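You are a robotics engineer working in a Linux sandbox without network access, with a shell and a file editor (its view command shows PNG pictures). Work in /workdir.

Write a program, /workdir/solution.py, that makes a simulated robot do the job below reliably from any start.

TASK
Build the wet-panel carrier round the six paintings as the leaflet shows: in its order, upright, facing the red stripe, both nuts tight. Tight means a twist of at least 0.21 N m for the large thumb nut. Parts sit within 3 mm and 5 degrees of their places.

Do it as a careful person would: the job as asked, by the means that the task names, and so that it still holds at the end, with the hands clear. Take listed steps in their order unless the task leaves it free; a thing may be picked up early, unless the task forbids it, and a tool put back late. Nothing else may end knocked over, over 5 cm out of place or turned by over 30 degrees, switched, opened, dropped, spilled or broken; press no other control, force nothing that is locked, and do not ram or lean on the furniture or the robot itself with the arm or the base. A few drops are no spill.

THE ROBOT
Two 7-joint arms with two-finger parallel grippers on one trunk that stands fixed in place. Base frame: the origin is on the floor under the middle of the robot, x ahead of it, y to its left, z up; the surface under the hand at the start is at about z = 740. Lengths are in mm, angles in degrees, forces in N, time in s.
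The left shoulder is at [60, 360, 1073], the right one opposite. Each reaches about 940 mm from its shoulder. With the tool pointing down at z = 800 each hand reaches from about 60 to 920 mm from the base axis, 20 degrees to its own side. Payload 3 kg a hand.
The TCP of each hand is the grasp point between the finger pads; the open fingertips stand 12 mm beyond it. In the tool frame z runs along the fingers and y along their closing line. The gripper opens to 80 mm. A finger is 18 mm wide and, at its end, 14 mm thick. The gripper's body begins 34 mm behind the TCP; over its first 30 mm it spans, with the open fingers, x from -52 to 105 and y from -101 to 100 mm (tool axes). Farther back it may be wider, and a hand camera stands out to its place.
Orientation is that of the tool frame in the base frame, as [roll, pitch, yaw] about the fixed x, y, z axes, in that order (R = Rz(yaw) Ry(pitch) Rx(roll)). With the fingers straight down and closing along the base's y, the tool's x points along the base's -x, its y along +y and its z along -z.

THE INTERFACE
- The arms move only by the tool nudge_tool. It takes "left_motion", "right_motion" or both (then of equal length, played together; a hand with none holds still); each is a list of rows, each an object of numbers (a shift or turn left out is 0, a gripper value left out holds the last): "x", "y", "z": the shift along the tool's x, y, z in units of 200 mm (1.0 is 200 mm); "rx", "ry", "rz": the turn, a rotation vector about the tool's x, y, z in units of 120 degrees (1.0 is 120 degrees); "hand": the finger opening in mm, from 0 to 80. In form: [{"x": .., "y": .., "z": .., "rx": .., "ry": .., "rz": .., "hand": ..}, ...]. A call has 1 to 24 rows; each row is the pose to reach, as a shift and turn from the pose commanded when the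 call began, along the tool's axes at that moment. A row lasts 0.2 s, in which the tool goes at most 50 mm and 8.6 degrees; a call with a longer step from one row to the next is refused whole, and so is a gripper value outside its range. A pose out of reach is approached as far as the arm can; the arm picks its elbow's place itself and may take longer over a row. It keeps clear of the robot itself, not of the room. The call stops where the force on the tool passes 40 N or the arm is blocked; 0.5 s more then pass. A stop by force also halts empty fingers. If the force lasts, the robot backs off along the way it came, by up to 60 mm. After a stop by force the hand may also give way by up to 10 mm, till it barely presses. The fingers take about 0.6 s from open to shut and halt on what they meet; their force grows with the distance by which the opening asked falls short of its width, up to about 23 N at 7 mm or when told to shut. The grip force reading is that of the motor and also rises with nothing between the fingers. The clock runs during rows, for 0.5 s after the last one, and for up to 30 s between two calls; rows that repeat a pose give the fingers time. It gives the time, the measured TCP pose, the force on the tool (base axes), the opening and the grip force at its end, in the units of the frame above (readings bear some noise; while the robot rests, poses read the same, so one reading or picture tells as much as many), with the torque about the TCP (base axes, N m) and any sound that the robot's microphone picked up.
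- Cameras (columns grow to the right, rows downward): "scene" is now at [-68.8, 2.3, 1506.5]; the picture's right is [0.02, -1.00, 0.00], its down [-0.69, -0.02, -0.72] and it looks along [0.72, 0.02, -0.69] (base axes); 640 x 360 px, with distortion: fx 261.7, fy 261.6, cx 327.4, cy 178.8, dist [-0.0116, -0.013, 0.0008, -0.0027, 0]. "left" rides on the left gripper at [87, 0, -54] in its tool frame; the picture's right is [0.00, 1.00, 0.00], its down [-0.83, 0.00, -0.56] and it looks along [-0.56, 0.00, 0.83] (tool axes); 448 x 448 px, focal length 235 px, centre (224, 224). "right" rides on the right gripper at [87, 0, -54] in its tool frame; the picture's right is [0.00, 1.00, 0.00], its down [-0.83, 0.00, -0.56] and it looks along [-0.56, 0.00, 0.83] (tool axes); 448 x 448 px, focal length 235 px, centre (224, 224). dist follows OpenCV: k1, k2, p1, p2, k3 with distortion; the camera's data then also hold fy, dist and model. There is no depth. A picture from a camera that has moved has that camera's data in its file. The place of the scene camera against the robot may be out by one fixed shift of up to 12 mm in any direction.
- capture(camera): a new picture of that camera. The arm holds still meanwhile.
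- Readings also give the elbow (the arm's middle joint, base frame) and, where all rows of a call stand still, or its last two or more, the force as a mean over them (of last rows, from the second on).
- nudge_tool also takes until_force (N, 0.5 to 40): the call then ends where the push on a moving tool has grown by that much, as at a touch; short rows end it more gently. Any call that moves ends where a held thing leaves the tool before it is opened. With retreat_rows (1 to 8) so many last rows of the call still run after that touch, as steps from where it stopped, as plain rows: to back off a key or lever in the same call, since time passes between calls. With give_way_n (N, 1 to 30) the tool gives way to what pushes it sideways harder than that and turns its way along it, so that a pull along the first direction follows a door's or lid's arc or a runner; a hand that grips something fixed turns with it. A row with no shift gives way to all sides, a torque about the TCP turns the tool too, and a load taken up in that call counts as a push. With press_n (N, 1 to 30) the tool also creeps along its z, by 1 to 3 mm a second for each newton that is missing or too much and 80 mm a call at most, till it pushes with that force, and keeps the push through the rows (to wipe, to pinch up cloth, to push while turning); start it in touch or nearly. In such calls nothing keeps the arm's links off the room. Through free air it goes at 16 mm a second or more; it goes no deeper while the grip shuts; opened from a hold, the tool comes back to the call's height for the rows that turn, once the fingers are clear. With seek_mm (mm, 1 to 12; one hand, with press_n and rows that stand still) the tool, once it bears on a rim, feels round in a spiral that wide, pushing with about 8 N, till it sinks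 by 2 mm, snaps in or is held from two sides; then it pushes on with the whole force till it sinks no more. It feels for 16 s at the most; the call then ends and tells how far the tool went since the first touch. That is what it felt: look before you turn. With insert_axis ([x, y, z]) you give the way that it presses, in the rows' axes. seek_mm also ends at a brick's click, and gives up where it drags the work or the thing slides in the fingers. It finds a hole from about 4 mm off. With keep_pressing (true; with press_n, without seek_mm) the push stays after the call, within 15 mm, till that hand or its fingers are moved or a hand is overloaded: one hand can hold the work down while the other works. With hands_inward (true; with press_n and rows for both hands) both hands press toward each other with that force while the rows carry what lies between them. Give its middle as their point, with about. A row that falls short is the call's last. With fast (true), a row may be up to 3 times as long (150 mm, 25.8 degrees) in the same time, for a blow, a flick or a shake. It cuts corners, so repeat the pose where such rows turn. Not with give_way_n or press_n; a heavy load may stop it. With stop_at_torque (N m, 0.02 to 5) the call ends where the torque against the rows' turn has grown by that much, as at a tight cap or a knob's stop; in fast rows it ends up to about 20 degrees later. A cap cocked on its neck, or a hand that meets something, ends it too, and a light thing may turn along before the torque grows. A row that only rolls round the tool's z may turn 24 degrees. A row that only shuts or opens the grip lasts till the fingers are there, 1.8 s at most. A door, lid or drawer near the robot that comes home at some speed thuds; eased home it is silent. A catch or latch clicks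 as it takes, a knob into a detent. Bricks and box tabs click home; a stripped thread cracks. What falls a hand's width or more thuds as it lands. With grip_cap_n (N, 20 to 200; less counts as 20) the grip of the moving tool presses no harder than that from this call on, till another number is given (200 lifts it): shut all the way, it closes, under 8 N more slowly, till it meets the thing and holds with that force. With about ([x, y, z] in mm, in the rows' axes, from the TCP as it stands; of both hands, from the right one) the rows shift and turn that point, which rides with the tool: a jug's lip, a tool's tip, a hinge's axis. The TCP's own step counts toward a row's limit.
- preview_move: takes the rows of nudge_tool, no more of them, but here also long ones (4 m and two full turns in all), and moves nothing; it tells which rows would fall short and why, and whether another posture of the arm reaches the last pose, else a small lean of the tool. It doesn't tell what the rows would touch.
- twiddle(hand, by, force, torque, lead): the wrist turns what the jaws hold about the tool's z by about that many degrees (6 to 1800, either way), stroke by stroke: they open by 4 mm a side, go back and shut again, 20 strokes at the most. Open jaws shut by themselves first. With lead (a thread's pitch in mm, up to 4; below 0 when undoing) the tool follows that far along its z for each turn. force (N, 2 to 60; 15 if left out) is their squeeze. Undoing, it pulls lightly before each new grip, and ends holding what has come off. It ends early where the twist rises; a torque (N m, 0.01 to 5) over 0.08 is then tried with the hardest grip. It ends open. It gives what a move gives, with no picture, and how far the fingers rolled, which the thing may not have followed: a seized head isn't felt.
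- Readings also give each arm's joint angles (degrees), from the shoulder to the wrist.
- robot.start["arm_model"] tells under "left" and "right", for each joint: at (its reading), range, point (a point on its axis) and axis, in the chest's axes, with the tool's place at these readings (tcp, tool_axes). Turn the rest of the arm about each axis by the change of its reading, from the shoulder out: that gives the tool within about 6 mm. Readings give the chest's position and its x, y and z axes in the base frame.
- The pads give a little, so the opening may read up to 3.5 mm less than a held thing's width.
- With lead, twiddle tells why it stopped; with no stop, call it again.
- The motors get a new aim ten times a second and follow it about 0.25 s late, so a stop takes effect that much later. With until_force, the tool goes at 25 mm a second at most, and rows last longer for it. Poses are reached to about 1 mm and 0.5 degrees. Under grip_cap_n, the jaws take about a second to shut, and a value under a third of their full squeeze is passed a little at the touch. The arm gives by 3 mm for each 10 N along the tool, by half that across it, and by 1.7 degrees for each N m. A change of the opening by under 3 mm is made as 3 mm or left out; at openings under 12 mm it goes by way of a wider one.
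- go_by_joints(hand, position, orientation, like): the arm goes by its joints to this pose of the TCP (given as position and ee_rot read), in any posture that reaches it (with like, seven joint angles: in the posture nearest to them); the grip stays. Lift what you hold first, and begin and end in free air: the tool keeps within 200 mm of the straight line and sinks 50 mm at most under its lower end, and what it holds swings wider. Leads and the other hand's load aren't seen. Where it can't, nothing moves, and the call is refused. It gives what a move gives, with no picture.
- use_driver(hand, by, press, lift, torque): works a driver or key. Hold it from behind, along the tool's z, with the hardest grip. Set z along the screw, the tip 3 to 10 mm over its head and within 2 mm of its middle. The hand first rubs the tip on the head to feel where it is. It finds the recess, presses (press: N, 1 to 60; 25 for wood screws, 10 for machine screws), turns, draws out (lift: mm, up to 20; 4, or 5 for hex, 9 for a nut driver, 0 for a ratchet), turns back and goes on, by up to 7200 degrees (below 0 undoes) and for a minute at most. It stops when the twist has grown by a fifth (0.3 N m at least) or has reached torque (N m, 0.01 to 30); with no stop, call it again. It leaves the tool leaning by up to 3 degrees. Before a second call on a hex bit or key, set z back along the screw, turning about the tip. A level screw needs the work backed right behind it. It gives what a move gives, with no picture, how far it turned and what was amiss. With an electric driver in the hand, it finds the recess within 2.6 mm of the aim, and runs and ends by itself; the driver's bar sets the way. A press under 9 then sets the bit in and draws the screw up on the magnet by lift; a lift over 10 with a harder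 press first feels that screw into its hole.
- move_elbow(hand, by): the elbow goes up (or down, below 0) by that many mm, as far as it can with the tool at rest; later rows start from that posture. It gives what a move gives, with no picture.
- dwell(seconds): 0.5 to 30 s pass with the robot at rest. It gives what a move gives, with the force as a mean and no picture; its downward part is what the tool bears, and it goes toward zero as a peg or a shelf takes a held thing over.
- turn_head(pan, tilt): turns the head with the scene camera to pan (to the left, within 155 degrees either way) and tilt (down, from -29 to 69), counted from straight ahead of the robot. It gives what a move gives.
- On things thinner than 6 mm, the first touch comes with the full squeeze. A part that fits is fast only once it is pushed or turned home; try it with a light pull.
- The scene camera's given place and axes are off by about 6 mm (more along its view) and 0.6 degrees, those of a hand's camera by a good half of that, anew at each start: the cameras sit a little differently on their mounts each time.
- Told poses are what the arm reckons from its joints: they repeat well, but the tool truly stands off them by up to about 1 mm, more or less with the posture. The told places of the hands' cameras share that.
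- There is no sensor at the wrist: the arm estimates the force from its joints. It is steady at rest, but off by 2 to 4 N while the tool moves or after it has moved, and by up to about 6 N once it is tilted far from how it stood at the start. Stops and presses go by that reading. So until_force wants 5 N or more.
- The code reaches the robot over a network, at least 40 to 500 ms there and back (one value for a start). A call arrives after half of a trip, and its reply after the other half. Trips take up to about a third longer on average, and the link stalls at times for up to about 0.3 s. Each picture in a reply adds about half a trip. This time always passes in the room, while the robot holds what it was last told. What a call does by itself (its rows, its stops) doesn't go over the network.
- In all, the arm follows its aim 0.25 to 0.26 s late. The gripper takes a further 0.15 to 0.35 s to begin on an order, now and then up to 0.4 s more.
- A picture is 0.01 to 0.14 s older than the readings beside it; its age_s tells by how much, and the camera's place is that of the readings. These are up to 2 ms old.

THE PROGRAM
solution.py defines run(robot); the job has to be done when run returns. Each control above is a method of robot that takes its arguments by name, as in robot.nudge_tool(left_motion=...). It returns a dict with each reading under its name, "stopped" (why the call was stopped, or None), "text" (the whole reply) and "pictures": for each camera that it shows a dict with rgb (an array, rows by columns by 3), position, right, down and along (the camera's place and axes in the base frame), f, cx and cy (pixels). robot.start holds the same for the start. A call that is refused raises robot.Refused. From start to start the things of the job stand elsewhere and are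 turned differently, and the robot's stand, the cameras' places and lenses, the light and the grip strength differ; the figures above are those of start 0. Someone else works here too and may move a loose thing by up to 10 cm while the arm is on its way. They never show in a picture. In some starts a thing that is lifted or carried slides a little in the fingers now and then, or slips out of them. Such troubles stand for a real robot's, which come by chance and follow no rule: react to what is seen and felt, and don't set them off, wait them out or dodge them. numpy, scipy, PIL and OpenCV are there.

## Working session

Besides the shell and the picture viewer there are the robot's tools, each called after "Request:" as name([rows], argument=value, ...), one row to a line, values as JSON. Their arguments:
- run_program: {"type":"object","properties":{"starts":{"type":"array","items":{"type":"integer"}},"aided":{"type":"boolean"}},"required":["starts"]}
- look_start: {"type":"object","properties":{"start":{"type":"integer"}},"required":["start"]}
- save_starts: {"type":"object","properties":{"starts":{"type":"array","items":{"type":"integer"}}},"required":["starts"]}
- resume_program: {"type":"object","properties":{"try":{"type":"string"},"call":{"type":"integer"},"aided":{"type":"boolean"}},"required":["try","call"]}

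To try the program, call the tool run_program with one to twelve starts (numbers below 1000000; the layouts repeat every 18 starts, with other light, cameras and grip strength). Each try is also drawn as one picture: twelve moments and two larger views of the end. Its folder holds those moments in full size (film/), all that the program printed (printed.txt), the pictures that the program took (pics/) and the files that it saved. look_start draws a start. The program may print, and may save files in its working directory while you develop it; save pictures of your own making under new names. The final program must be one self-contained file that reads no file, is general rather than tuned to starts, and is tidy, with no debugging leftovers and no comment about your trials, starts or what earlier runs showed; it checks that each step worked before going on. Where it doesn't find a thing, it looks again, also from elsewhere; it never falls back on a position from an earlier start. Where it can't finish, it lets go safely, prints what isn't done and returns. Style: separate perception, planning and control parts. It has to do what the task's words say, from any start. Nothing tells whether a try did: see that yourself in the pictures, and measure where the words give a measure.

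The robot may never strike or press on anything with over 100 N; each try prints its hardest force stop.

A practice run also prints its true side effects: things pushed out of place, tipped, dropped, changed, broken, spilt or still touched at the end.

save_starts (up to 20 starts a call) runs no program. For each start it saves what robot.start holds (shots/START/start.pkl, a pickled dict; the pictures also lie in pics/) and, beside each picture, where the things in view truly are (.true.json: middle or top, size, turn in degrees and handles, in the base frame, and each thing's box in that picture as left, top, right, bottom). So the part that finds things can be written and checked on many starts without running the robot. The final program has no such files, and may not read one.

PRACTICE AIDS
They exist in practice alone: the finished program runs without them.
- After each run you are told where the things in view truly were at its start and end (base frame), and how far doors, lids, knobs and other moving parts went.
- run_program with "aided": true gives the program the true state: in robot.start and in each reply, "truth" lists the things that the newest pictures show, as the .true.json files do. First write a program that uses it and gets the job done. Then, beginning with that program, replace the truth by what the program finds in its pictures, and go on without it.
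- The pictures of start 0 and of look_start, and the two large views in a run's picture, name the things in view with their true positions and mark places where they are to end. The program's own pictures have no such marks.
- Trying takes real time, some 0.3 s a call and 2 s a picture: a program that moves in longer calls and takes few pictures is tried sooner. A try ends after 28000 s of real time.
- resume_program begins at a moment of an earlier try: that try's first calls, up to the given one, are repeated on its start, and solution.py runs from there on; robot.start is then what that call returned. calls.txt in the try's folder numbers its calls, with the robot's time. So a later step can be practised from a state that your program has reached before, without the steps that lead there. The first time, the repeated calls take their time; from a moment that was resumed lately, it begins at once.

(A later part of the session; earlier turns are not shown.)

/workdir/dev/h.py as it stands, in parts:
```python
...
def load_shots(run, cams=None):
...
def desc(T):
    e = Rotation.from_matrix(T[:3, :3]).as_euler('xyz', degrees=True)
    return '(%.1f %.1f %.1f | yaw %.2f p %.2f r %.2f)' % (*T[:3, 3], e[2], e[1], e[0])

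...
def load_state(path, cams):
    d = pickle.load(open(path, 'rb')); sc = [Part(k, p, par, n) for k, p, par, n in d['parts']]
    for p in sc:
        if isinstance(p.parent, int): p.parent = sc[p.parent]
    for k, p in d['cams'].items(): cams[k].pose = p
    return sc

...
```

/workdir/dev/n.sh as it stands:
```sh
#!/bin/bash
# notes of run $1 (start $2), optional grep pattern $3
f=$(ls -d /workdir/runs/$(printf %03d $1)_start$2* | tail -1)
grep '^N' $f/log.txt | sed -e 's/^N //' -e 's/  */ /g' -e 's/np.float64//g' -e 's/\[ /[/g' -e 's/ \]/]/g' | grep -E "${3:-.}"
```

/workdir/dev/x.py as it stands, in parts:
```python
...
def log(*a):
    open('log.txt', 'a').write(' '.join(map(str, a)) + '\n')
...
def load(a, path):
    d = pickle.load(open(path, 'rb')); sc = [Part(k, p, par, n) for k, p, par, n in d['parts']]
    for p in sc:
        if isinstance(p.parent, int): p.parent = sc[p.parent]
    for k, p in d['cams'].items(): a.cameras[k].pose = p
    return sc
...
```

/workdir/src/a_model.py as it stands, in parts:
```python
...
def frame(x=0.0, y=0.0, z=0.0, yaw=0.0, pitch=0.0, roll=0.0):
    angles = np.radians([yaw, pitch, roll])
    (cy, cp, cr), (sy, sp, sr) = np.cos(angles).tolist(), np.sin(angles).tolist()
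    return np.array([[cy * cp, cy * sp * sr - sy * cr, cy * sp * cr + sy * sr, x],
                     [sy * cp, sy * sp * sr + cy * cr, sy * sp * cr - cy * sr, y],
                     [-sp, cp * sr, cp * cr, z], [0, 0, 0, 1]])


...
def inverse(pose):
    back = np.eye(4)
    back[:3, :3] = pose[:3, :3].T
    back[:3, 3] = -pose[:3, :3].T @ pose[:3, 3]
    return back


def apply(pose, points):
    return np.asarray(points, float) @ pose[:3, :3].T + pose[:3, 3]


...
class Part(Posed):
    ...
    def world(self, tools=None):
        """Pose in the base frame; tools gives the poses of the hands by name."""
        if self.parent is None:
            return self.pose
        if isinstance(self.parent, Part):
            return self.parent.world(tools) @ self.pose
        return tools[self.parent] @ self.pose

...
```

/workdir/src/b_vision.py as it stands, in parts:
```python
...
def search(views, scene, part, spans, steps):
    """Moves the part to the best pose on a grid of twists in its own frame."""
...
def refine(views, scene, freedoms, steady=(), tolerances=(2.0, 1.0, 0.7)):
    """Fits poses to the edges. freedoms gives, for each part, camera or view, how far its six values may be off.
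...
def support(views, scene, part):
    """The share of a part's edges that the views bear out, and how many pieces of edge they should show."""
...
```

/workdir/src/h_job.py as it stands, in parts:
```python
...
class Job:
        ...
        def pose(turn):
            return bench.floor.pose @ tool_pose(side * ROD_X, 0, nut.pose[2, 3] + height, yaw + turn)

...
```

```bash
cd /workdir; dev/n.sh 48 117 | sed -n '/choice bar/,$p' | cut -c1-200 | head -50
```

```text
== choice bar left 0.3 (180, 0) call 439
sight bar base [-0.6 -0.4 -0.1] own [0.93 67.58] T d[-0.1 -0. 0.] yaw -0.2 tilt 0
held bar k 0 [0.35 0.35] [-0.2 1.5 0.1] T d[18.9 -46. 0.9] yaw -0.0 tilt 0
hold bar k 0 [0.58 0.58] [-0.2 1. 0.7] T d[0.8 49.2 0.9] yaw -0.1 tilt 0
over bar [-0.1 0.2 0.5 -0.1 0.7 -0.6] 0.58 base [-0. 0.2 -0.1] T d[0.3 49.3 0.5] yaw -0.1 tilt 0
held bar k 1 [0.55 0.59] [0.7 2.3 -0.5] T d[2.1 51. 2.2] yaw 0.4 tilt 1
over bar [0.6 0.2 -1. -0.1 -0.8 -0.5] 0.58 base [-0.2 0.5 -0.] T d[1.7 50.9 1.8] yaw 0.5 tilt 1
held bar k 0 [0.43 0.43] [0.1 0.9 0.3] T d[2.8 47.8 22.6] yaw -0.5 tilt 13
over bar [0.1 0. 0.4 -0. -0.3 -0.] 0.28 base [-0. 0.1 -0.] T d[2.3 47.7 21.7] yaw -0.1 tilt 13
lowered bar 0.3 0.2
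seat bar [(0.2, [0.8, -0.1]), (0.25, [12.4, 4.2]), (0.24, [37.4, -2.0])]
confirm bar inf T d[3.4 49.2 22.] yaw -0.7 tilt 13
pressed bar 12.9
!!!! trouble the bar isn't down on its seat ['assemble', 'seat_on_rods', 'confirm']
== choice handle left 0.3 (180, 0) call 474
sight handle base [-0.1 -0.6 -0.] own [0.8 68.71] T d[-0.1 -0.5 1.3] yaw -0.3 tilt 0
hold handle k 0 [0.91 0.91] [-0.4 1.1 0.2] T d[0.2 -0.8 2.7] yaw -0.2 tilt 0
hold handle k 0 [0.77 0.77] [-0. 0.3 -0.3] T d[0.5 -0.2 1.2] yaw 0.2 tilt 1
over handle [-0.1 0. 0.1 0.2 -0.2 -0.] 0.75 base [-0.2 -0.1 -0.1] T d[0.4 -0.2 1.] yaw 0.2 tilt 1
hold handle k 0 [0.87 0.87] [-0.7 0.8 -2.7] T d[0.4 -0.3 1.9] yaw 0.5 tilt 3
floor [0.1 0.4 0.] 0.5 T d[0.2 -0.1 -0.5] yaw 0.3 tilt 0
over handle [-0.6 0.2 0.7 -0.2 -2.5 0.2] 0.87 base [-0.1 0.4 -0.] T d[0.2 -0.2 1.8] yaw 0.4 tilt 3
held handle k 0 [0.45 0.45] [-0.5 -0.6 -0.1] T d[0.6 1.9 1.9] yaw -0.4 tilt 4
floor [0.1 -0.5 -0.] 0.53 T d[0.3 -0. -0.5] yaw 0.4 tilt 0
over handle [-0.5 0.2 -0.5 -0.4 0.1 -0.5] 0.42 base [0. 0.6 -0.] T d[0.1 2. 2.1] yaw -0.3 tilt 4
lowered handle 28.3 2.5
held handle k 0 [0.48 0.48] [0.1 -0.2 -0.3] T d[0.6 2.7 1.9] yaw -0.9 tilt 4
floor [-0. -0.4 0.] 0.52 T d[0.2 -0. -0.5] yaw 0.4 tilt 0
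over handle [-0. 0.2 0.1 -0.4 -0.1 -0.4] 0.41 base [-0.1 0.6 -0.] T d[0. 2.6 2.2] yaw -0.7 tilt 4
held handle k 1 [0.46 0.53] [0.2 2.7 -2.] T d[1.1 0.9 4.3] yaw -0.2 tilt 4
floor [0.2 -0.8 0.] 0.53 T d[0.4 0. -0.5] yaw 0.4 tilt 0
over handle [-0.4 0.3 0.1 -0.5 -1.6 0.1] 0.54 base [0. 0.8 -0.] T d[0.4 0.4 4.8] yaw -0.1 tilt 4
lowered handle 25.5 1.6
held handle k 0 [0.46 0.46] [0.7 -0.7 0.2] T d[1.5 2.6 4.8] yaw -0.1 tilt 4
floor [-0.2 -0.9 -0.] 0.52 T d[0.5 -0.1 -0.5] yaw 0.4 tilt 0
over handle [0.5 0.3 -0. -0.6 -0. -0.2] 0.42 base [-0.2 0.8 -0.] T d[0.8 2.4 5.5] yaw 0.1 tilt 4
held handle k 2 [0.44 0.46] [0.8 5.6 0.8] T d[0.1 2.7 11.5] yaw 0.4 tilt 4
floor [0.1 -0.7 0.] 0.53 T d[0.4 -0.2 -0.5] yaw 0.4 tilt 0
over handle [0.6 0.2 -0.5 -0.5 0.8 0.6] 0.49 base [-0.2 0.4 0.] T d[-0.2 2.6 11.4] yaw 0.4 tilt 4
lowered handle 19.9 0.6
held handle k 5 [0.42 0.48] [-0.6 14.3 -1.] T d[-0.7 0.4 25.4] yaw 0.1 tilt 5
floor [0.3 -0.2 -0.] 0.52 T d[0.2 -0.1 -0.5] yaw 0.4 tilt 0
over handle [-0.4 -0.1 -0.2 0.3 -1. 0.3] 0.51 base [0.1 -0.3 0.] T d[-0.6 0.6 25.9] yaw 0.1 tilt 5
held handle k 0 [0.44 0.44] [0.1 -0.6 -0.6] T d[-0.9 2.4 26.2] yaw 0.9 tilt 5
floor [0. 0.3 -0.] 0.53 T d[0.3 0. -0.5] yaw 0.5 tilt 0
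over handle [0.1 -0.1 -0.3 0.3 -0.6 0.4] 0.44 base [-0.3 -0.4 0.1] T d[-0.8 2.4 26.5] yaw 0.8 tilt 5
lowered handle 4.8 0.2
held handle k 0 [0.43 0.43] [0.7 -0.5 -0.1] T d[-1. 2.9 25.8] yaw 0.4 tilt 5
floor [0. 0.1 -0.] 0.52 T d[0.6 -0.2 -0.5] yaw 0.4 tilt 0
over handle [0.5 -0.1 -0.4 0.3 -0.1 0.5] 0.43 base [-0.2 -0.2 0.] T d[-0.8 2.8 26.] yaw 0.4 tilt 5
```

```bash
cd /workdir; dev/n.sh 48 110 | sed -n '/choice handle/,$p' | cut -c1-200 | head -24; cat dev/sh.py
```

```text
== choice handle left 0.3 (0, 0) call 604
sight handle base [0.2 -0. -0.1] own [0.86 66.24] T d[0. 0.1 1.3] yaw -0.3 tilt 0
hold handle k 0 [0.92 0.92] [0. 0.5 -0.6] T d[0. 0. 2.7] yaw -0.2 tilt 0
held handle k 0 [0.44 0.44] [0.5 -0.6 0.7] T d[2.4 -0.6 2.7] yaw 0.3 tilt 8
over handle [0.4 -0. -0.4 0.4 0.6 -0.3] 0.45 base [0.4 0.3 -0.] T d[2.3 -0.6 2.9] yaw 0.3 tilt 8
held handle k 8 [0.23 0.32] [3.2 -16.6 20.6] T d[3.8 -12. -8.3] yaw -0.4 tilt 18
over handle [-0. -0. 1.2 0.1 -0.9 0.] 0.38 base [-0. 0.1 -0.1] T d[3.7 -12.1 -7.9] yaw -0.2 tilt 18
held handle k 8 [0.05 0.67] [-3.8 -11.2 -1.4] T d[5.5 -10.2 -21.8] yaw 0.8 tilt 25
over handle [-0. 0.1 -0.6 -0.1 0.1 0.2] 0.79 base [-0.3 -0. -0.1] T d[5.6 -10.3 -21.2] yaw 0.8 tilt 25
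lowered handle 25.5 0.4
hold handle k 0 [0.75 0.75] [0.1 0.2 0.8] T d[5.7 -10.4 -20.5] yaw 0.1 tilt 24
floor [0.5 -0.1 0.1] 0.51 T d[0.1 0.8 -0.5] yaw -0.1 tilt 0
over handle [-0. 0.3 -0.5 -0.3 -0.1 0.1] 0.57 base [-0.4 -0.4 -0.1] T d[6.1 -10.6 -21.3] yaw 0.3 tilt 24
hold handle k 0 [0.78 0.78] [-0.1 -0.3 0.8] T d[5.7 -10.6 -21.] yaw 0.2 tilt 24
over handle [0. 0.2 -0. -0.2 0.6 -0.] 0.78 base [-0.2 -0.6 -0.1] T d[6. -10.7 -20.8] yaw 0.1 tilt 24
lowered handle 25.1 0.2
hold handle k 0 [0.74 0.74] [0.1 0.2 0.7] T d[5.5 -10.7 -20.6] yaw 0.2 tilt 24
over handle [-0. 0.3 -0.5 -0.3 -0.1 0.1] 0.61 base [-0.3 -0.3 -0.1] T d[6. -10.9 -21.4] yaw 0.2 tilt 24
hold handle k 0 [0.79 0.79] [-0.2 -0.5 0.6] T d[5.7 -10.6 -21.1] yaw 0.2 tilt 24
over handle [-0. 0.1 -0.1 -0.1 0.5 0.1] 0.79 base [-0.3 -0.3 -0.1] T d[5.9 -10.7 -20.7] yaw 0.2 tilt 24
lowered handle 25.0 0.6
held handle k 8 [0.76 0.76] [-3.1 -11. -0.5] T d[6.1 -10.8 -31.7] yaw 0.0 tilt 24
over handle [-0. -0. 0.9 0. -0.7 0.] 0.85 base [-0.2 0.1 0.] T d[6.2 -10.8 -31.3] yaw 0.1 tilt 24
!!!! trouble the handle has turned too far in the fingers ['assemble', 'seat_on_rods', 'lower_onto']
from h import *
# sh.py run start shots...   (raw pictures)
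run=sorted(glob.glob(f'/workdir/runs/{int(sys.argv[1]):03d}_start{sys.argv[2]}*'))[-1]
S=pickle.load(open(run+'/shots.pkl','rb')); want=sys.argv[3:]
pick=[s for s in S if s[0] in want] if '-' not in want[0] else [s for s in S if int(want[0].split('-')[0])<=int(s[0])<=int(want[0].split('-')[1])]
mosaic([np.array(s[2]['pictures'][s[1]]['rgb'])[::-1,::-1] for s in pick],'/workdir/tmp/m1.png',3,[s[0]+s[1] for s in pick])
```

```bash
cd /workdir; grep -n -E "^  #(44[0-9]|45[0-9]) " runs/048_start117/log.txt | cut -c1-210; cd dev; python sh.py 48 117 440-470
```

```text
540:  #440 nudge l 1  [617.2, 31.9, 933.6] [-180.0, 0.1, 88.9] F [-0.8, -0.4, -1.8] M [0.06, -0.03, 0.01] gap 0.0 q [ 27  26   4 104  -2  50 -59] t 811.1 
541:  #441 go_by l 0 {'like': array([ 42.,  13.,   0., 123.,   0.,  44., -27.])} [479.4, -16.7, 933.9] [180.0, 0.0, 111.1] F [-1.2, -1.4, -0.2] M [0.15, -0.23, 0.0] gap 0.0 q [ 40  13   2 124   0  44 -27] t 813
542:  #442 nudge l 3  [479.5, -16.7, 813.7] [-179.9, -0.2, 111.1] F [0.3, 0.2, 0.4] M [0.05, -0.03, -0.01] gap 70.0 q [ 40  27   2 124  -2  29 -26] t 814.8 
543:  #444 capture left shot 76
545:  #445 nudge l 2  [480.0, -16.9, 778.9] [-179.9, -0.2, 111.1] F [-0.9, 0.5, -0.7] M [-0.17, -0.13, 0.02] gap 70.0 q [ 40  32   2 122  -2  26 -26] t 818.3 
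546:  #446 nudge l 7 {'until_force': 9.0} [480.4, -16.9, 753.9] [-179.9, -0.2, 111.1] F [-1.5, 1.0, 0.1] M [-0.16, -0.1, 0.08] gap 70.0 q [ 40  36   2 121  -2  23 -25] t 820.6 
547:  #447 nudge l 1  [480.3, -16.9, 754.1] [-179.8, -0.2, 111.2] F [-1.3, 1.0, 0.0] M [-0.11, -0.06, 0.08] gap 47.6 q [ 40  36   2 121  -2  23 -25] t 822.8 
548:  #448 nudge l 4 {'until_force': 14.0} [480.5, -16.2, 765.5] [-179.8, -0.3, 111.2] F [-1.2, 1.0, -1.1] M [-0.05, -0.07, -0.07] gap 47.6 q [ 40  34   2 122  -2  25 -25] t 824.5 
549:  #450 capture left shot 77
551:  #451 nudge l 5  [480.2, -16.1, 965.7] [180.0, -0.1, 111.2] F [-0.7, -0.3, -1.6] M [0.18, -0.03, -0.01] gap 47.6 q [ 38  10   4 122  -1  48 -26] t 828.9 
552:  #452 go_by l 0 {'like': array([ 29.,  41.,   0.,  74.,  -0.,  65., 118.])} [706.5, 0.4, 966.0] [-180.0, 0.1, -91.6] F [0.1, 0.3, -1.1] M [-0.09, -0.01, -0.03] gap 47.6 q [ 30  41  -1  74   1  65 117] t 83
553:  #453 nudge l 1  [706.4, 0.6, 926.6] [-180.0, 0.0, -91.5] F [0.1, 0.3, -2.1] M [0.04, -0.02, -0.07] gap 47.6 q [ 30  43  -1  76   1  61 117] t 834.8 
554:  #455 capture left shot 78
557:  #456 nudge l 5  [661.6, 1.6, 910.8] [-179.8, 0.8, -92.0] F [0.1, 0.6, -2.3] M [-0.18, -0.09, 0.01] gap 47.6 q [ 32  36  -1  90   0  54 119] t 839.3 
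558:  #458 capture left shot 79
561:  #459 nudge l 1  [661.7, 1.6, 909.5] [-179.8, -0.9, -92.0] F [0.9, 0.3, -0.9] M [-0.07, 0.22, 0.0] gap 47.6 q [ 31  36  -1  90   1  53 118] t 843.0 
```

View /workdir/tmp/m1.png

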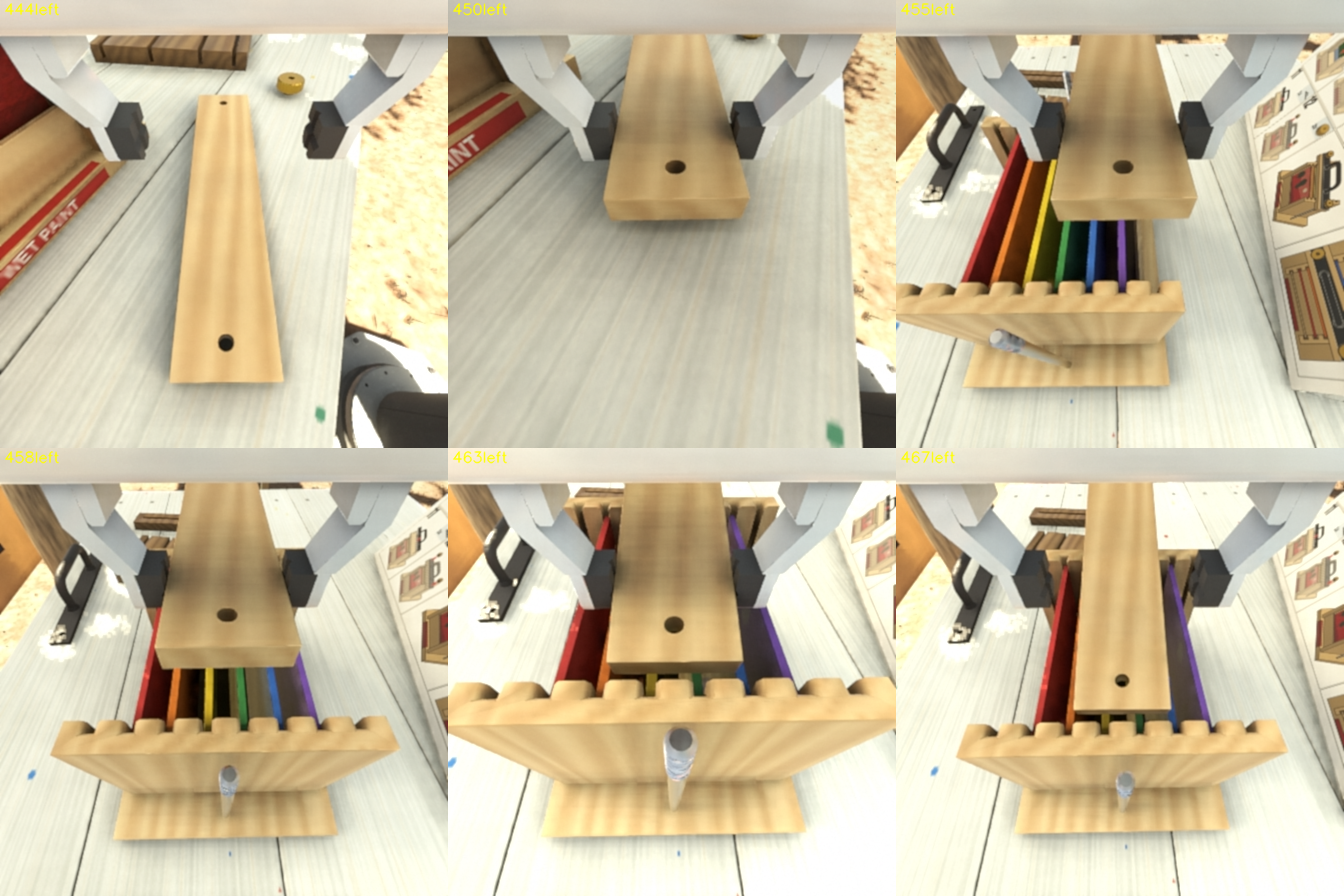

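```bash
cd /workdir; cd dev; python sh.py 48 110 606-640; cd ..; grep -h -o -E "t [0-9.]+ [a-zA-Z].*" runs/04[3-8]*/log.txt | sed -e 's/^t [0-9.]* //' -e 's/[0-9.]\+/N/g' | sort | uniq -c | sort -rn | head; ls runs | awk -F_ '{print $1}' | uniq -c | awk '$1>2' | tr '\n' ' '
```

```text
    189 stopped in row N (left hand): the force on the tool changed by as much as was asked; the commanded pose now lies on the row's line, as far along as the tool got
    150 stopped in row N (right hand): the force on the tool changed by as much as was asked; the commanded pose now lies on the row's line, as far along as the tool got
     37 nut N  [npNfloatN(N), npNfloatN(N)] leaflet N
     11 stopped in row N (right hand): the held thing left the tool; the commanded pose is now the measured one
      8 stopped in row N (left hand): it sank and bears again, or is held from two sides; the commanded pose is now the measured one
      7 stopped in row N (right hand): it sank and bears again, or is held from two sides; the commanded pose is now the measured one
      7 stopped in row N (left hand): the held thing left the tool; the commanded pose is now the measured one
      5 N (the readings are from after the stop); the commanded pose is now the measured one
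      4 stopped in row N (left hand): the force on the tool passed its limit at N N (the readings are from after the stop); the commanded pose is now the measured one
      1 stopped in row N (right hand): the force on the tool passed its limit at N N (the readings are from after the stop); the commanded pose is now the measured one
      9 033       9 034      12 045      12 046      12 048 
```

View /workdir/tmp/m1.png

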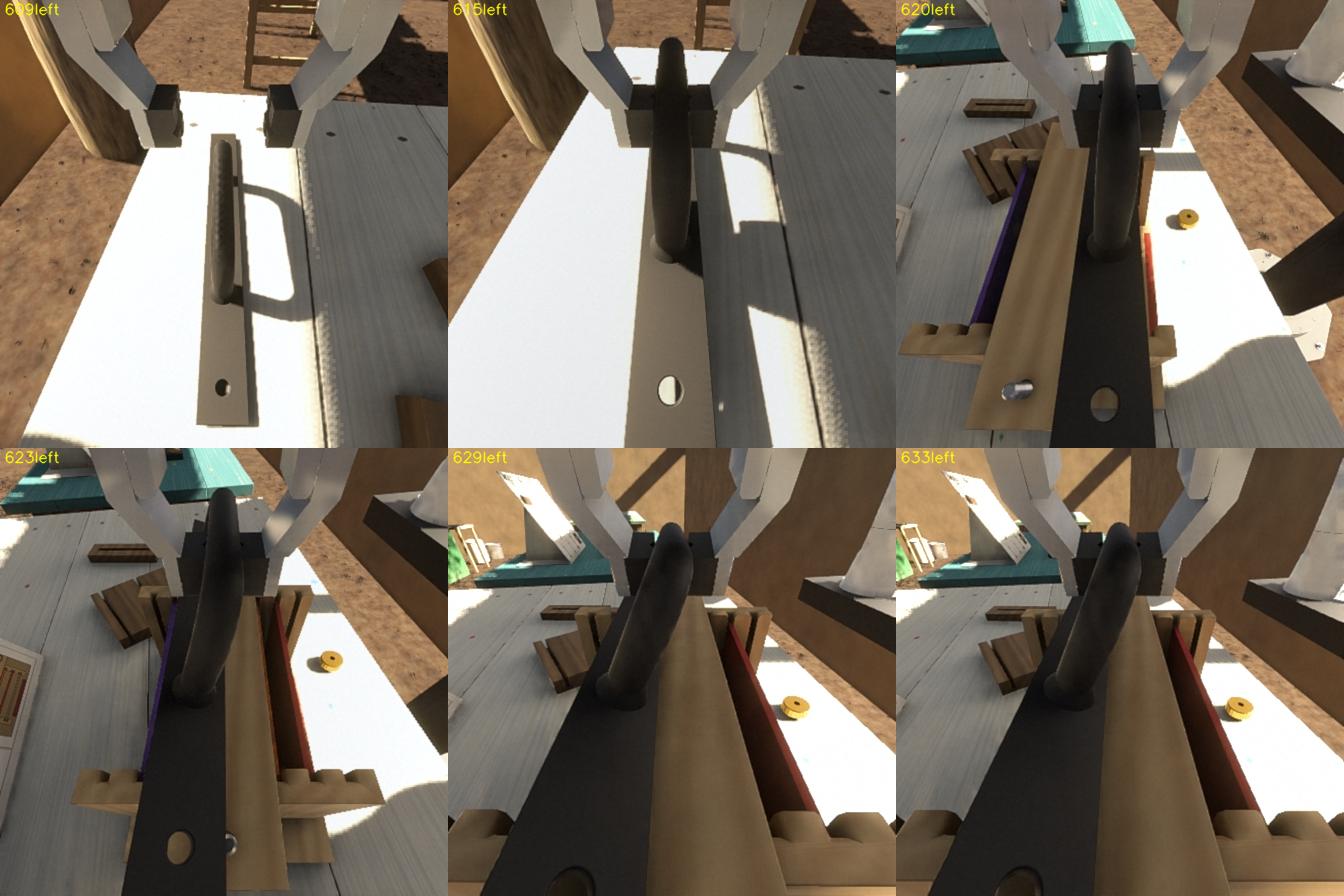

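```bash
cd /workdir/dev; cat > t50.py <<'EOF'
import glob,re,pickle,sys,os
import numpy as np
for run in sorted(glob.glob('/workdir/runs/0*_start*')):
    if int(os.path.basename(run)[:3])<int(sys.argv[1]) or not os.path.exists(run+'/log.txt'): continue
    L=open(run+'/log.txt').read().split('\n')
    ev=[i for i,l in enumerate(L) if 'held thing left' in l and l.startswith('  #')]
    if not ev: continue
    try: S=pickle.load(open(run+'/shots.pkl','rb'))
    except Exception: S=[]
    for i in ev:
        name=next((l.split()[2] if l.split()[1]!='==' else l.split()[3] for l in L[i::-1] if l.startswith('N sight')),'?')
        m=re.match(r'  #(\d+) (\w+) (\w) (\d+).*?\[([-\d. ,]+)\] \[[-\d. ,]+\] F',L[i]); n=int(m[1]); pos=np.array(eval('['+m[5]+']'))
        g=next(l for l in L[i::-1] if "'until_force': 14.0" in l) if any("'until_force': 14.0" in l for l in L[:i+1]) else None
        p0=np.array(eval('['+re.search(r'\} \[([-\d. ,]+)\]',g)[1]+']')) if g else pos
        word={'nut':'nut','wall':'wall','guard':'guard','bar':'bar','handle':'handle'}.get(name,'painting')
        out=''
        for s in S:
            if int(s[0])>n:
                C=[t for t in s[2].get('truth',[]) if word in t['name'] and np.hypot(*(np.array(t['centre'])-pos)[:2])<170]
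                if C:
                    t=max(C,key=lambda t:(t['tilt']>3,-np.hypot(*(np.array(t['centre'])-pos)[:2]))); out='%s z%.0f tilt %s'%(np.round(np.array(t['centre'])-pos)[:2],t['centre'][2],t['tilt']); break
        print(os.path.basename(run),n,name,m[2],m[4],'moved',np.round(pos-p0),out)
EOF
python t50.py 30
```

```text
045_start110 316 green nudge 6 moved [0. 0. 0.] [-1. -0.] z795 tilt 0
045_start113 363 orange nudge 6 moved [0. 0. 0.] [-0.  1.] z795 tilt 0
045_start114 462 handle nudge 1 moved [ 113. -199.  162.] 
045_start115 348 green nudge 5 moved [-14.  -2. 103.] [72. 16.] z753 tilt 102
045_start116 298 blue nudge 6 moved [0. 0. 0.] [0. 0.] z795 tilt 0
045_start116 463 orange nudge 5 moved [ 0. -0. 10.] [-2. -3.] z795 tilt 3
046_start110 237 guard nudge 5 moved [-114.   30.  164.] [26.  8.] z742 tilt 90
046_start114 221 guard nudge 3 moved [ -1.  -0. 120.] [ 9. 66.] z763 tilt 0
046_start114 514 handle go_by 0 moved [ 10. -11. 221.] [168.  -8.] z769 tilt 99
046_start116 539 handle nudge 1 moved [ 69. 273.  17.] [-101.   57.] z1069 tilt 19
046_start117 721 handle nudge 1 moved [-27. 271.  16.] 
048_start110 416 green nudge 5 moved [  0.  -0. 124.] [ 2. -4.] z795 tilt 0
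048_start111 91 handle nudge 4 moved [  0.   0. 158.] [1. 4.] z767 tilt 0
048_start111 560 bar nudge 5 moved [ -0.   0. 132.] [-12.  46.] z746 tilt 0
048_start111 739 nut go_by 0 moved [ 16. 233. 236.] [ -16. -140.] z747 tilt 0
048_start114 498 bar nudge 5 moved [ -0.   0. 133.] [ -6. -24.] z746 tilt 0
048_start114 597 handle nudge 5 moved [  0.  -1. 133.] [ 3. -3.] z767 tilt 0
048_start116 194 guard nudge 5 moved [-83.  62. 176.] [0. 2.] z758 tilt 0
048_start116 451 orange nudge 5 moved [  0.   0. 103.] [ 3. -9.] z795 tilt 3
048_start121 326 green nudge 5 moved [  0.   0. 173.] [64. 37.] z753 tilt 102
```

```bash
cd /workdir; dev/n.sh 48 121 | sed -n '/choice green/,$p' | cut -c1-250 | head -14; grep -E "capture" runs/048_start121/log.txt | awk '{print $1,$3}' | tr '\n' ' ' | tail -c 600; cat dev/h.py dev/cont.py dev/e50.py; cd dev; python sh.py 48 121 330-400
```

```text
== choice green painting right 0.4 (0, 0) call 312
sight green painting base [0.1 0.2 -0.1] own [0.4 0. -0. -0.2 0. 0.2] [0.92 32.62] T d[0.2 0.5 0.] yaw -0.3 tilt 0
hold green painting k 0 [0.84 0.84] [0.2 -0.7 0.4] T d[0.2 0.3 -1.] yaw -0.1 tilt 0
!!!! trouble the right hand was stopped on its way ['assemble', 'seat_panel', 'reach', 'travel', 'move']
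== choice green painting right 0.4 (0, 0) call 328
sight green painting base [0.4 -0.5 0.2] own [2.3 -0. 0. -2.2 -0. -0.] [0.46 37.53] T d[63.3 40.1 -42.] yaw 0.5 tilt 102
!!!! trouble the fingers missed the green painting ['assemble', 'take', 'close_on']
survey [] ['floor', (0.8)] ['rack', (0.62)] ['rack', (0.79)] ['handle', (0.81)] ['bar', (0.81)] ['stand', (0.9)] ['stand', (0.89)] ['nut', (0.73)] ['nut', (0.73)]
 [('floor', 694, 55, 101), ('rack', 592, -185, -100), ('rack', 639, 304, -68), ('handle', 423, 292, -60), ('bar', 430, -268, 88), ('stand', 574, -396, 73), ('stand', 568, 471, -82), ('nut', 379, 103, 0), ('nut', 447, 26, 0), ('leaflet', 960, 171, -84
== choice green painting right 0.4 (0, 0) call 391
sight green painting base [0.6 -0.5 0.1] own [1.3 -0. 0. -1.7 0. 0.2] [0.48 35.55] T d[62.2 41.6 -41.9] yaw 0.3 tilt 102
!!!! trouble the fingers missed the green painting ['assemble', 'take', 'close_on']
survey [] ['floor', (0.79)] ['rack', (0.63)] ['rack', (0.8)] ['handle', (0.8)] ['bar', (0.82)] ['stand', (0.91)] ['stand', (0.89)] ['nut', (0.74)] ['nut', (0.72)]
 [('floor', 694, 55, 101), ('rack', 592, -185, -100), ('rack', 639, 304, -68), ('handle', 423, 292, -60), ('bar', 431, -268, 88), ('stand', 575, -396, 73), ('stand', 568, 471, -82), ('nut', 379, 103, 0), ('nut', 447, 26, 0), ('leaflet', 960, 171, -84
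307 left #312 left #319 right #325 right #332 right #345 left #349 left #353 left #357 left #361 left #365 left #371 right #375 right #379 right #383 right #387 right #391 right #395 right #408 left #412 left #416 left #420 left #424 left #428 left #434 right #438 right #442 right #446 right #450 right #454 right #458 right #471 left #475 left #479 left #483 left #487 left #491 left #497 right #501 right #505 right #509 right #513 right #517 right #521 right #534 left #538 left #542 left #546 left #550 left #554 left #560 right #564 right #568 right #572 right #576 right #580 right #584 right """offline helpers"""
import pickle, glob, os, sys
import numpy as np
_src = ''.join(open(f).read() for f in sorted(glob.glob('/workdir/src/[a-z]_*.py')))
def note(*a): pass
exec(compile(_src, 'all', 'exec'), globals())
from PIL import Image, ImageDraw
np.set_printoptions(precision=2, suppress=True, linewidth=200)

def tool_from(rd, h):
    T = frame(*rd[h + '_position'], *rd[h + '_ee_rot'][::-1]); return T

def load_shots(run, cams=None):
    cams = cams or {n: Camera(n) for n in ('left', 'right', 'scene')}
    S = pickle.load(open(f'{run}/shots.pkl', 'rb')); V = []
    for tag, cam, rep in S:
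        rd = rep.get('readings')
        tools = {h: tool_from(rd, h) if rd else frame(0, 0, 3000) for h in HANDS}
        gaps = {h: rd[h + '_finger_gap'] if rd else 80 for h in HANDS}
        v = View(cams[cam], rep['pictures'][cam], tools, gaps); v.tag = tag; v.truth = rep.get('truth'); V.append(v)
    return V, cams

def scene_from_truth(T):
    kinds = {'carrier floor': 'floor', 'grooved end wall': 'wall', 'plywood guard': 'guard', 'landscape painting': 'painting', 'clamping bar': 'bar', 'carrying handle': 'handle', 'large thumb nut': 'nut'}
    out = []; seen = set()
    for t in T:
        key = (t['name'], tuple(t['centre']))
        if t['name'] not in kinds or key in seen: continue
        seen.add(key); k = kinds[t['name']]
        z = t['foot_top_z'][0] + (TENON if k == 'wall' else 0)
        p = Part(k, frame(t['centre'][0], t['centre'][1], z, t['yaw'])); out.append(p)
        if k == 'wall': out.append(Part('stand', frame(t['centre'][0], t['centre'][1], TABLE, t['yaw'])))
        if k == 'guard': out.append(Part('rack', p.pose @ frame(0, -SLOT_Y[0], -SLOT_FLOOR)))
    return out

def overlay(view, scene, parts=None, scale=2, crop=None, found=True):
    im = np.clip(view.rgb, 0, 255).astype(np.uint8).copy()
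    edge = cv2.Canny((view.free * 255).astype(np.uint8), 50, 100) > 0
    im[edge] = (255, 0, 255)
    im = cv2.resize(im, None, fx=scale, fy=scale, interpolation=cv2.INTER_CUBIC)
    parts = scene if parts is None else parts
    if parts:
        e = Edges(view, parts, scene, 3)
        if len(e.pixel):
            f, s = e.nearest(np.zeros(len(e.pixel)), 1.0)
            for p, n, ff, ss, w in zip(e.pixel, e.normal, f, s, e.weight):
                t = np.array([n[1], -n[0]]) * 2.0
                ok = ss > 0.4 and abs(ff) < 0.9
                col = (0, 255, 0) if ok else (255, 0, 0) if ss > 0.4 else (0, 0, 255)
                if w <= 0.151: col = (0, 255, 255)
                a, b = ((p - t + .5) * scale - .5) * 16, ((p + t + .5) * scale - .5) * 16
                cv2.line(im, tuple(a.astype(int).tolist()), tuple(b.astype(int).tolist()), col, 1, cv2.LINE_AA, 4)
    if view.camera.name != 'scene': im = im[::-1, ::-1]
    if crop: im = im[crop[1] * scale:crop[3] * scale, crop[0] * scale:crop[2] * scale]
    return np.ascontiguousarray(im)

def mosaic(ims, out, cols=2, labels=None):
    h = max(i.shape[0] for i in ims); w = max(i.shape[1] for i in ims)
    M = np.zeros((h * ((len(ims) + cols - 1) // cols), w * cols, 3), np.uint8)
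    for j, i in enumerate(ims):
        i = np.ascontiguousarray(i)
        if labels: cv2.putText(i, str(labels[j]), (4, 14), cv2.FONT_HERSHEY_SIMPLEX, 0.5, (255, 255, 0), 1, cv2.LINE_AA)
        M[h * (j // cols):h * (j // cols) + i.shape[0], w * (j % cols):w * (j % cols) + i.shape[1]] = i
    Image.fromarray(M).save(out)

def desc(T):
    e = Rotation.from_matrix(T[:3, :3]).as_euler('xyz', degrees=True)
    return '(%.1f %.1f %.1f | yaw %.2f p %.2f r %.2f)' % (*T[:3, 3], e[2], e[1], e[0])

def edge_report(views, scene, part, select, axis, tol=2.5, label=''):
    """least-squares offset (mm) along a local axis of the pieces chosen by select(local points, normals)"""
    A = []; B = []
    for v in views:
        e = Edges(v, [part], scene, 8)
        if not len(e.pixel): continue
        f, s = e.nearest(np.zeros(len(e.pixel)), tol)
        J = e.jacobian(e.misfit()[1], part)[:, :3]
        ax = axis(e.local) if callable(axis) else np.array(axis, float)
        j = (J * ax).sum(1)
        m = select(e.local) & (s > 0.5) & (e.weight > 0.16) & (abs(j) > 0.5 * np.linalg.norm(J, axis=1))
        A += list(j[m]); B += list(f[m])
    A = np.array(A); B = np.array(B)
    if len(A): print('%-22s n=%3d median %.2f  iqr %.2f' % (label, len(A), np.median(B / A), np.subtract(*np.percentile(B / A, [75, 25]))))
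    else: print(label, 'none')

def truth_scene(start):
    from truth import things
    return scene_from_truth(things(start % 18))

def load_state(path, cams):
    d = pickle.load(open(path, 'rb')); sc = [Part(k, p, par, n) for k, p, par, n in d['parts']]
    for p in sc:
        if isinstance(p.parent, int): p.parent = sc[p.parent]
    for k, p in d['cams'].items(): cams[k].pose = p
    return sc

def plan_view(scene, extra=(), k=0.33, title=''):
    """top view; x up, y left"""
    im = np.full((int(800 * k), int(1400 * k), 3), 255, np.uint8)
    px = lambda P: np.c_[(740 - P[:, 1]) * k, (1080 - P[:, 0]) * k]
    col = dict(floor=(200, 120, 0), wall=(150, 80, 0), guard=(200, 160, 60), painting=(0, 0, 255), bar=(0, 160, 0), handle=(0, 0, 0), nut=(255, 0, 0), stand=(160, 160, 160), rack=(160, 160, 160), leaflet=(200, 0, 200))
    def draw(pose, boxes, c):
        for b in boxes: cv2.polylines(im, [cv2.convexHull((px(apply(pose, box_corners(b))) * 8).astype(np.int32))], True, c, 1, cv2.LINE_AA, 3)
    for h in HANDS: cv2.circle(im, tuple(px(shoulder(h)[None])[0].astype(int).tolist()), int(800 * k), (200, 220, 255), 1)
    for p in scene:
        draw(p.world(), p.shape.hull, col[p.kind])
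        if p.kind == 'floor': draw(p.world(), [np.array([(-60, -80, 0), (60, -76, 1.)])], (255, 0, 0))
    for pose, boxes, c in extra: draw(pose, boxes, c)
    cv2.putText(im, title, (4, 14), cv2.FONT_HERSHEY_SIMPLEX, 0.45, (0, 0, 0), 1, cv2.LINE_AA)
    im[-1] = im[:, -1] = 128
    return im

def survey_run(i): return f'/workdir/runs/{33 if i < 9 else 34:03d}_start{i}'

def calibrated(i):
    V,cams=load_shots(survey_run(i))
    for n,p in pickle.load(open(f'/workdir/tmp/cal{i}.pkl','rb')).items(): cams[n].pose=p
    return V,cams,truth_scene(i)

def scene(i):
    """true layout with parents and names"""
    sc=truth_scene(i)
    for p,n in zip([p for p in sc if p.kind=='painting'],('purple','blue','green','yellow','orange','red')): p.name=n+' painting'
    for p in sc:
        for kinds,base in ((('wall',),'stand'),(('guard','painting'),'rack')):
            if p.kind in kinds: p.attach(min([b for b in sc if b.kind==base],key=lambda b:np.linalg.norm(b.pose[:3,3]-p.pose[:3,3])))
    sc.append(Part('leaflet',frame(990,117,TABLE,-86) if i==11 else pickle.load(open(f'/workdir/tmp/leaf{i}.pkl','rb'))))
    return sc
# continue the job from a dumped state: STATE is set by the file that follows
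def resumed(robot, path, area=None):
    job = Job(robot); job.bench.parts = load(job.arms, path); job.prepared = True
    import os
    f = os.path.dirname(path) + '/area.pkl'
    job.bench.area = pickle.load(open(f, 'rb')) if os.path.exists(f) else np.array(area, float)
    for rack in of_kind(job.parts, 'rack'): job.homes[rack] = rack.pose
    return job
def run(robot): run_test(robot)
def test(robot):
    job = resumed(robot, '/workdir/runs/046_start117/c%d.pkl' % CALL, [[420, -600], [900, 600]])
    n = [0]; nc = next_choice
    def limited(*a):
        n[0] += 1
        if n[0] > 3: raise SystemExit
        return nc(*a)
    globals()['next_choice'] = limited
    try: job.assemble()
    except SystemExit: pass
CALL = 109
```

View /workdir/tmp/m1.png

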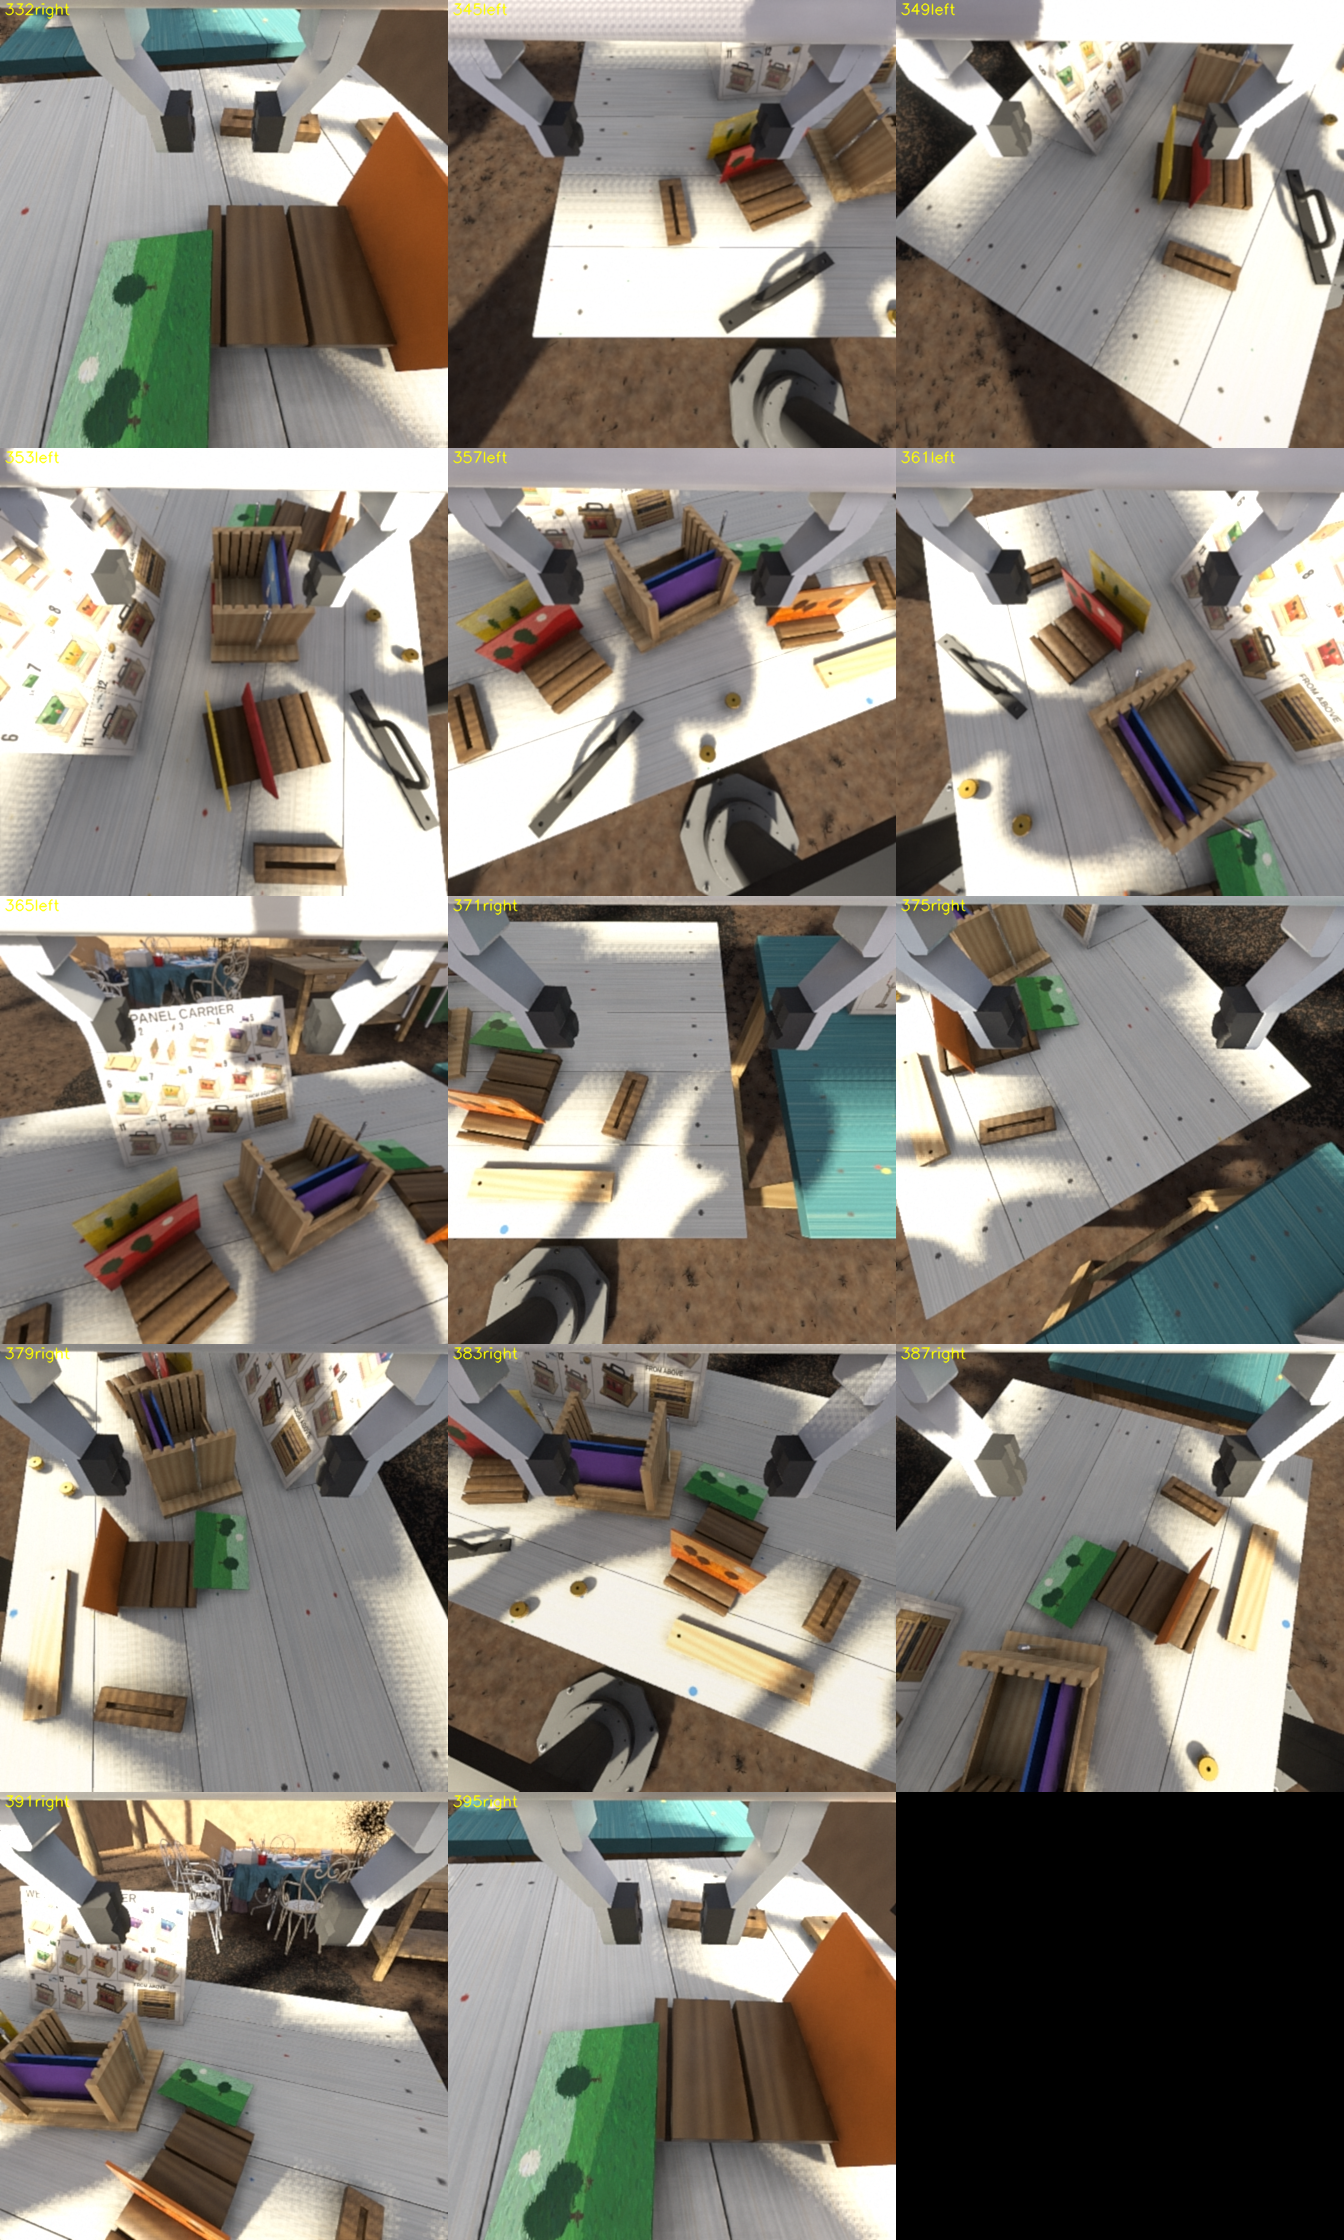

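```bash
cd /workdir/dev; cat > t51.py <<'EOF'
from h import *
run='/workdir/runs/048_start121'
V,cams=load_shots(run); sc=load_state(run+'/c391.pkl',cams)
v=[v for v in V if v.tag=='332'][0]
for t in v.truth:
    if 'painting' in t['name'] or 'slotted' in t['name']: print({k:t[k] for k in t if k not in('box',)})
g=[p for p in sc if p.name.startswith('green')][0]; print(desc(g.world()), desc(g.parent.pose))
rack=g.parent
g.parent=None; g.pose=rack.pose@frame(-50,92,21,0,0,-102)
W=[v for v in V if 340<int(v.tag)<393]
refine(W,sc,{g:(10,5,10,5,5,5)},tolerances=(7,5,3,2,1)); print(desc(g.pose),support(W,sc,g), apply(g.pose,(0,0,50)), desc(inverse(rack.pose)@g.pose))
EOF
python t51.py; grep -E "^  #32[5-9]" ../runs/048_start121/log.txt | cut -c1-150
```

```text
{'name': 'landscape painting', 'centre': [650.0, 46.0, 805.0], 'size': [150.0, 4.0, 100.0], 'yaw': 101.0, 'tilt': 0, 'foot_top_z': [755.0, 855.0]}
{'name': 'landscape painting', 'centre': [668.0, 51.0, 805.0], 'size': [150.0, 4.0, 100.0], 'yaw': 101.0, 'tilt': 0, 'foot_top_z': [755.0, 855.0]}
{'name': 'landscape painting', 'centre': [735.0, -162.0, 753.0], 'size': [150.0, 4.0, 100.0], 'yaw': -99.0, 'tilt': 102, 'foot_top_z': [740.0, 765.0]}
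{'name': 'landscape painting', 'centre': [713.0, 334.0, 795.0], 'size': [150.0, 4.0, 100.0], 'yaw': -68.0, 'tilt': 0, 'foot_top_z': [745.0, 845.0]}
{'name': 'landscape painting', 'centre': [552.0, -178.0, 795.0], 'size': [150.0, 4.0, 100.0], 'yaw': -100.0, 'tilt': 0, 'foot_top_z': [745.0, 845.0]}
{'name': 'landscape painting', 'centre': [657.0, 311.0, 795.0], 'size': [150.0, 4.0, 100.0], 'yaw': -68.0, 'tilt': 0, 'foot_top_z': [745.0, 845.0]}
{'name': 'slotted drying block', 'centre': [592.0, -185.0, 750.0], 'size': [120.0, 190.0, 20.0], 'yaw': -100.0, 'tilt': 0, 'foot_top_z': [740.0, 760.0]}
(670.2 -201.4 745.0 | yaw -99.58 p -0.00 r -2.24) (591.8 -185.3 740.0 | yaw -99.70 p 0.00 r 0.00)
(686.9 -154.5 762.5 | yaw -99.17 p 0.18 r -101.96) (np.float64(0.9219553838327094), np.float64(146.98071673207755)) [ 735.24 -162.31  752.09] (-46.3 88.6 22.5 | yaw 0.53 p 0.18 r -101.96)
  #325 capture right shot 59
  #326 nudge r 5  [670.7, -199.4, 1020.5] [179.9, 0.2, 80.3] F [-0.6, 1.3, -1.0] M [-0.03, 0.01, -0.01] gap 0.0 q [ 20  17  -6 104   2  60 113] t 598.
  #327 nudge l 1  [330.1, 620.5, 1100.1] [179.9, 0.0, -179.9] F [-2.8, 2.5, 0.0] M [-0.22, -0.2, -0.02] gap 22.1 q [-42 -32  -2 146  -1  66 -43] t 599
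  #328 nudge r 1  [670.7, -199.4, 1020.5] [179.9, 0.2, 80.3] F [-0.3, 1.2, -1.1] M [-0.01, 0.01, 0.01] gap 9.9 q [ 20  17  -6 104   2  60 113] t 601.4
  #329 go_by r 0 {'like': array([ 15.,  24.,   0., 108.,   0.,  48., 114.])} [671.4, -199.8, 925.5] [179.8, 0.2, 80.3] F [2.0, -0.4, -1.3] M [0.1, 0.1
```

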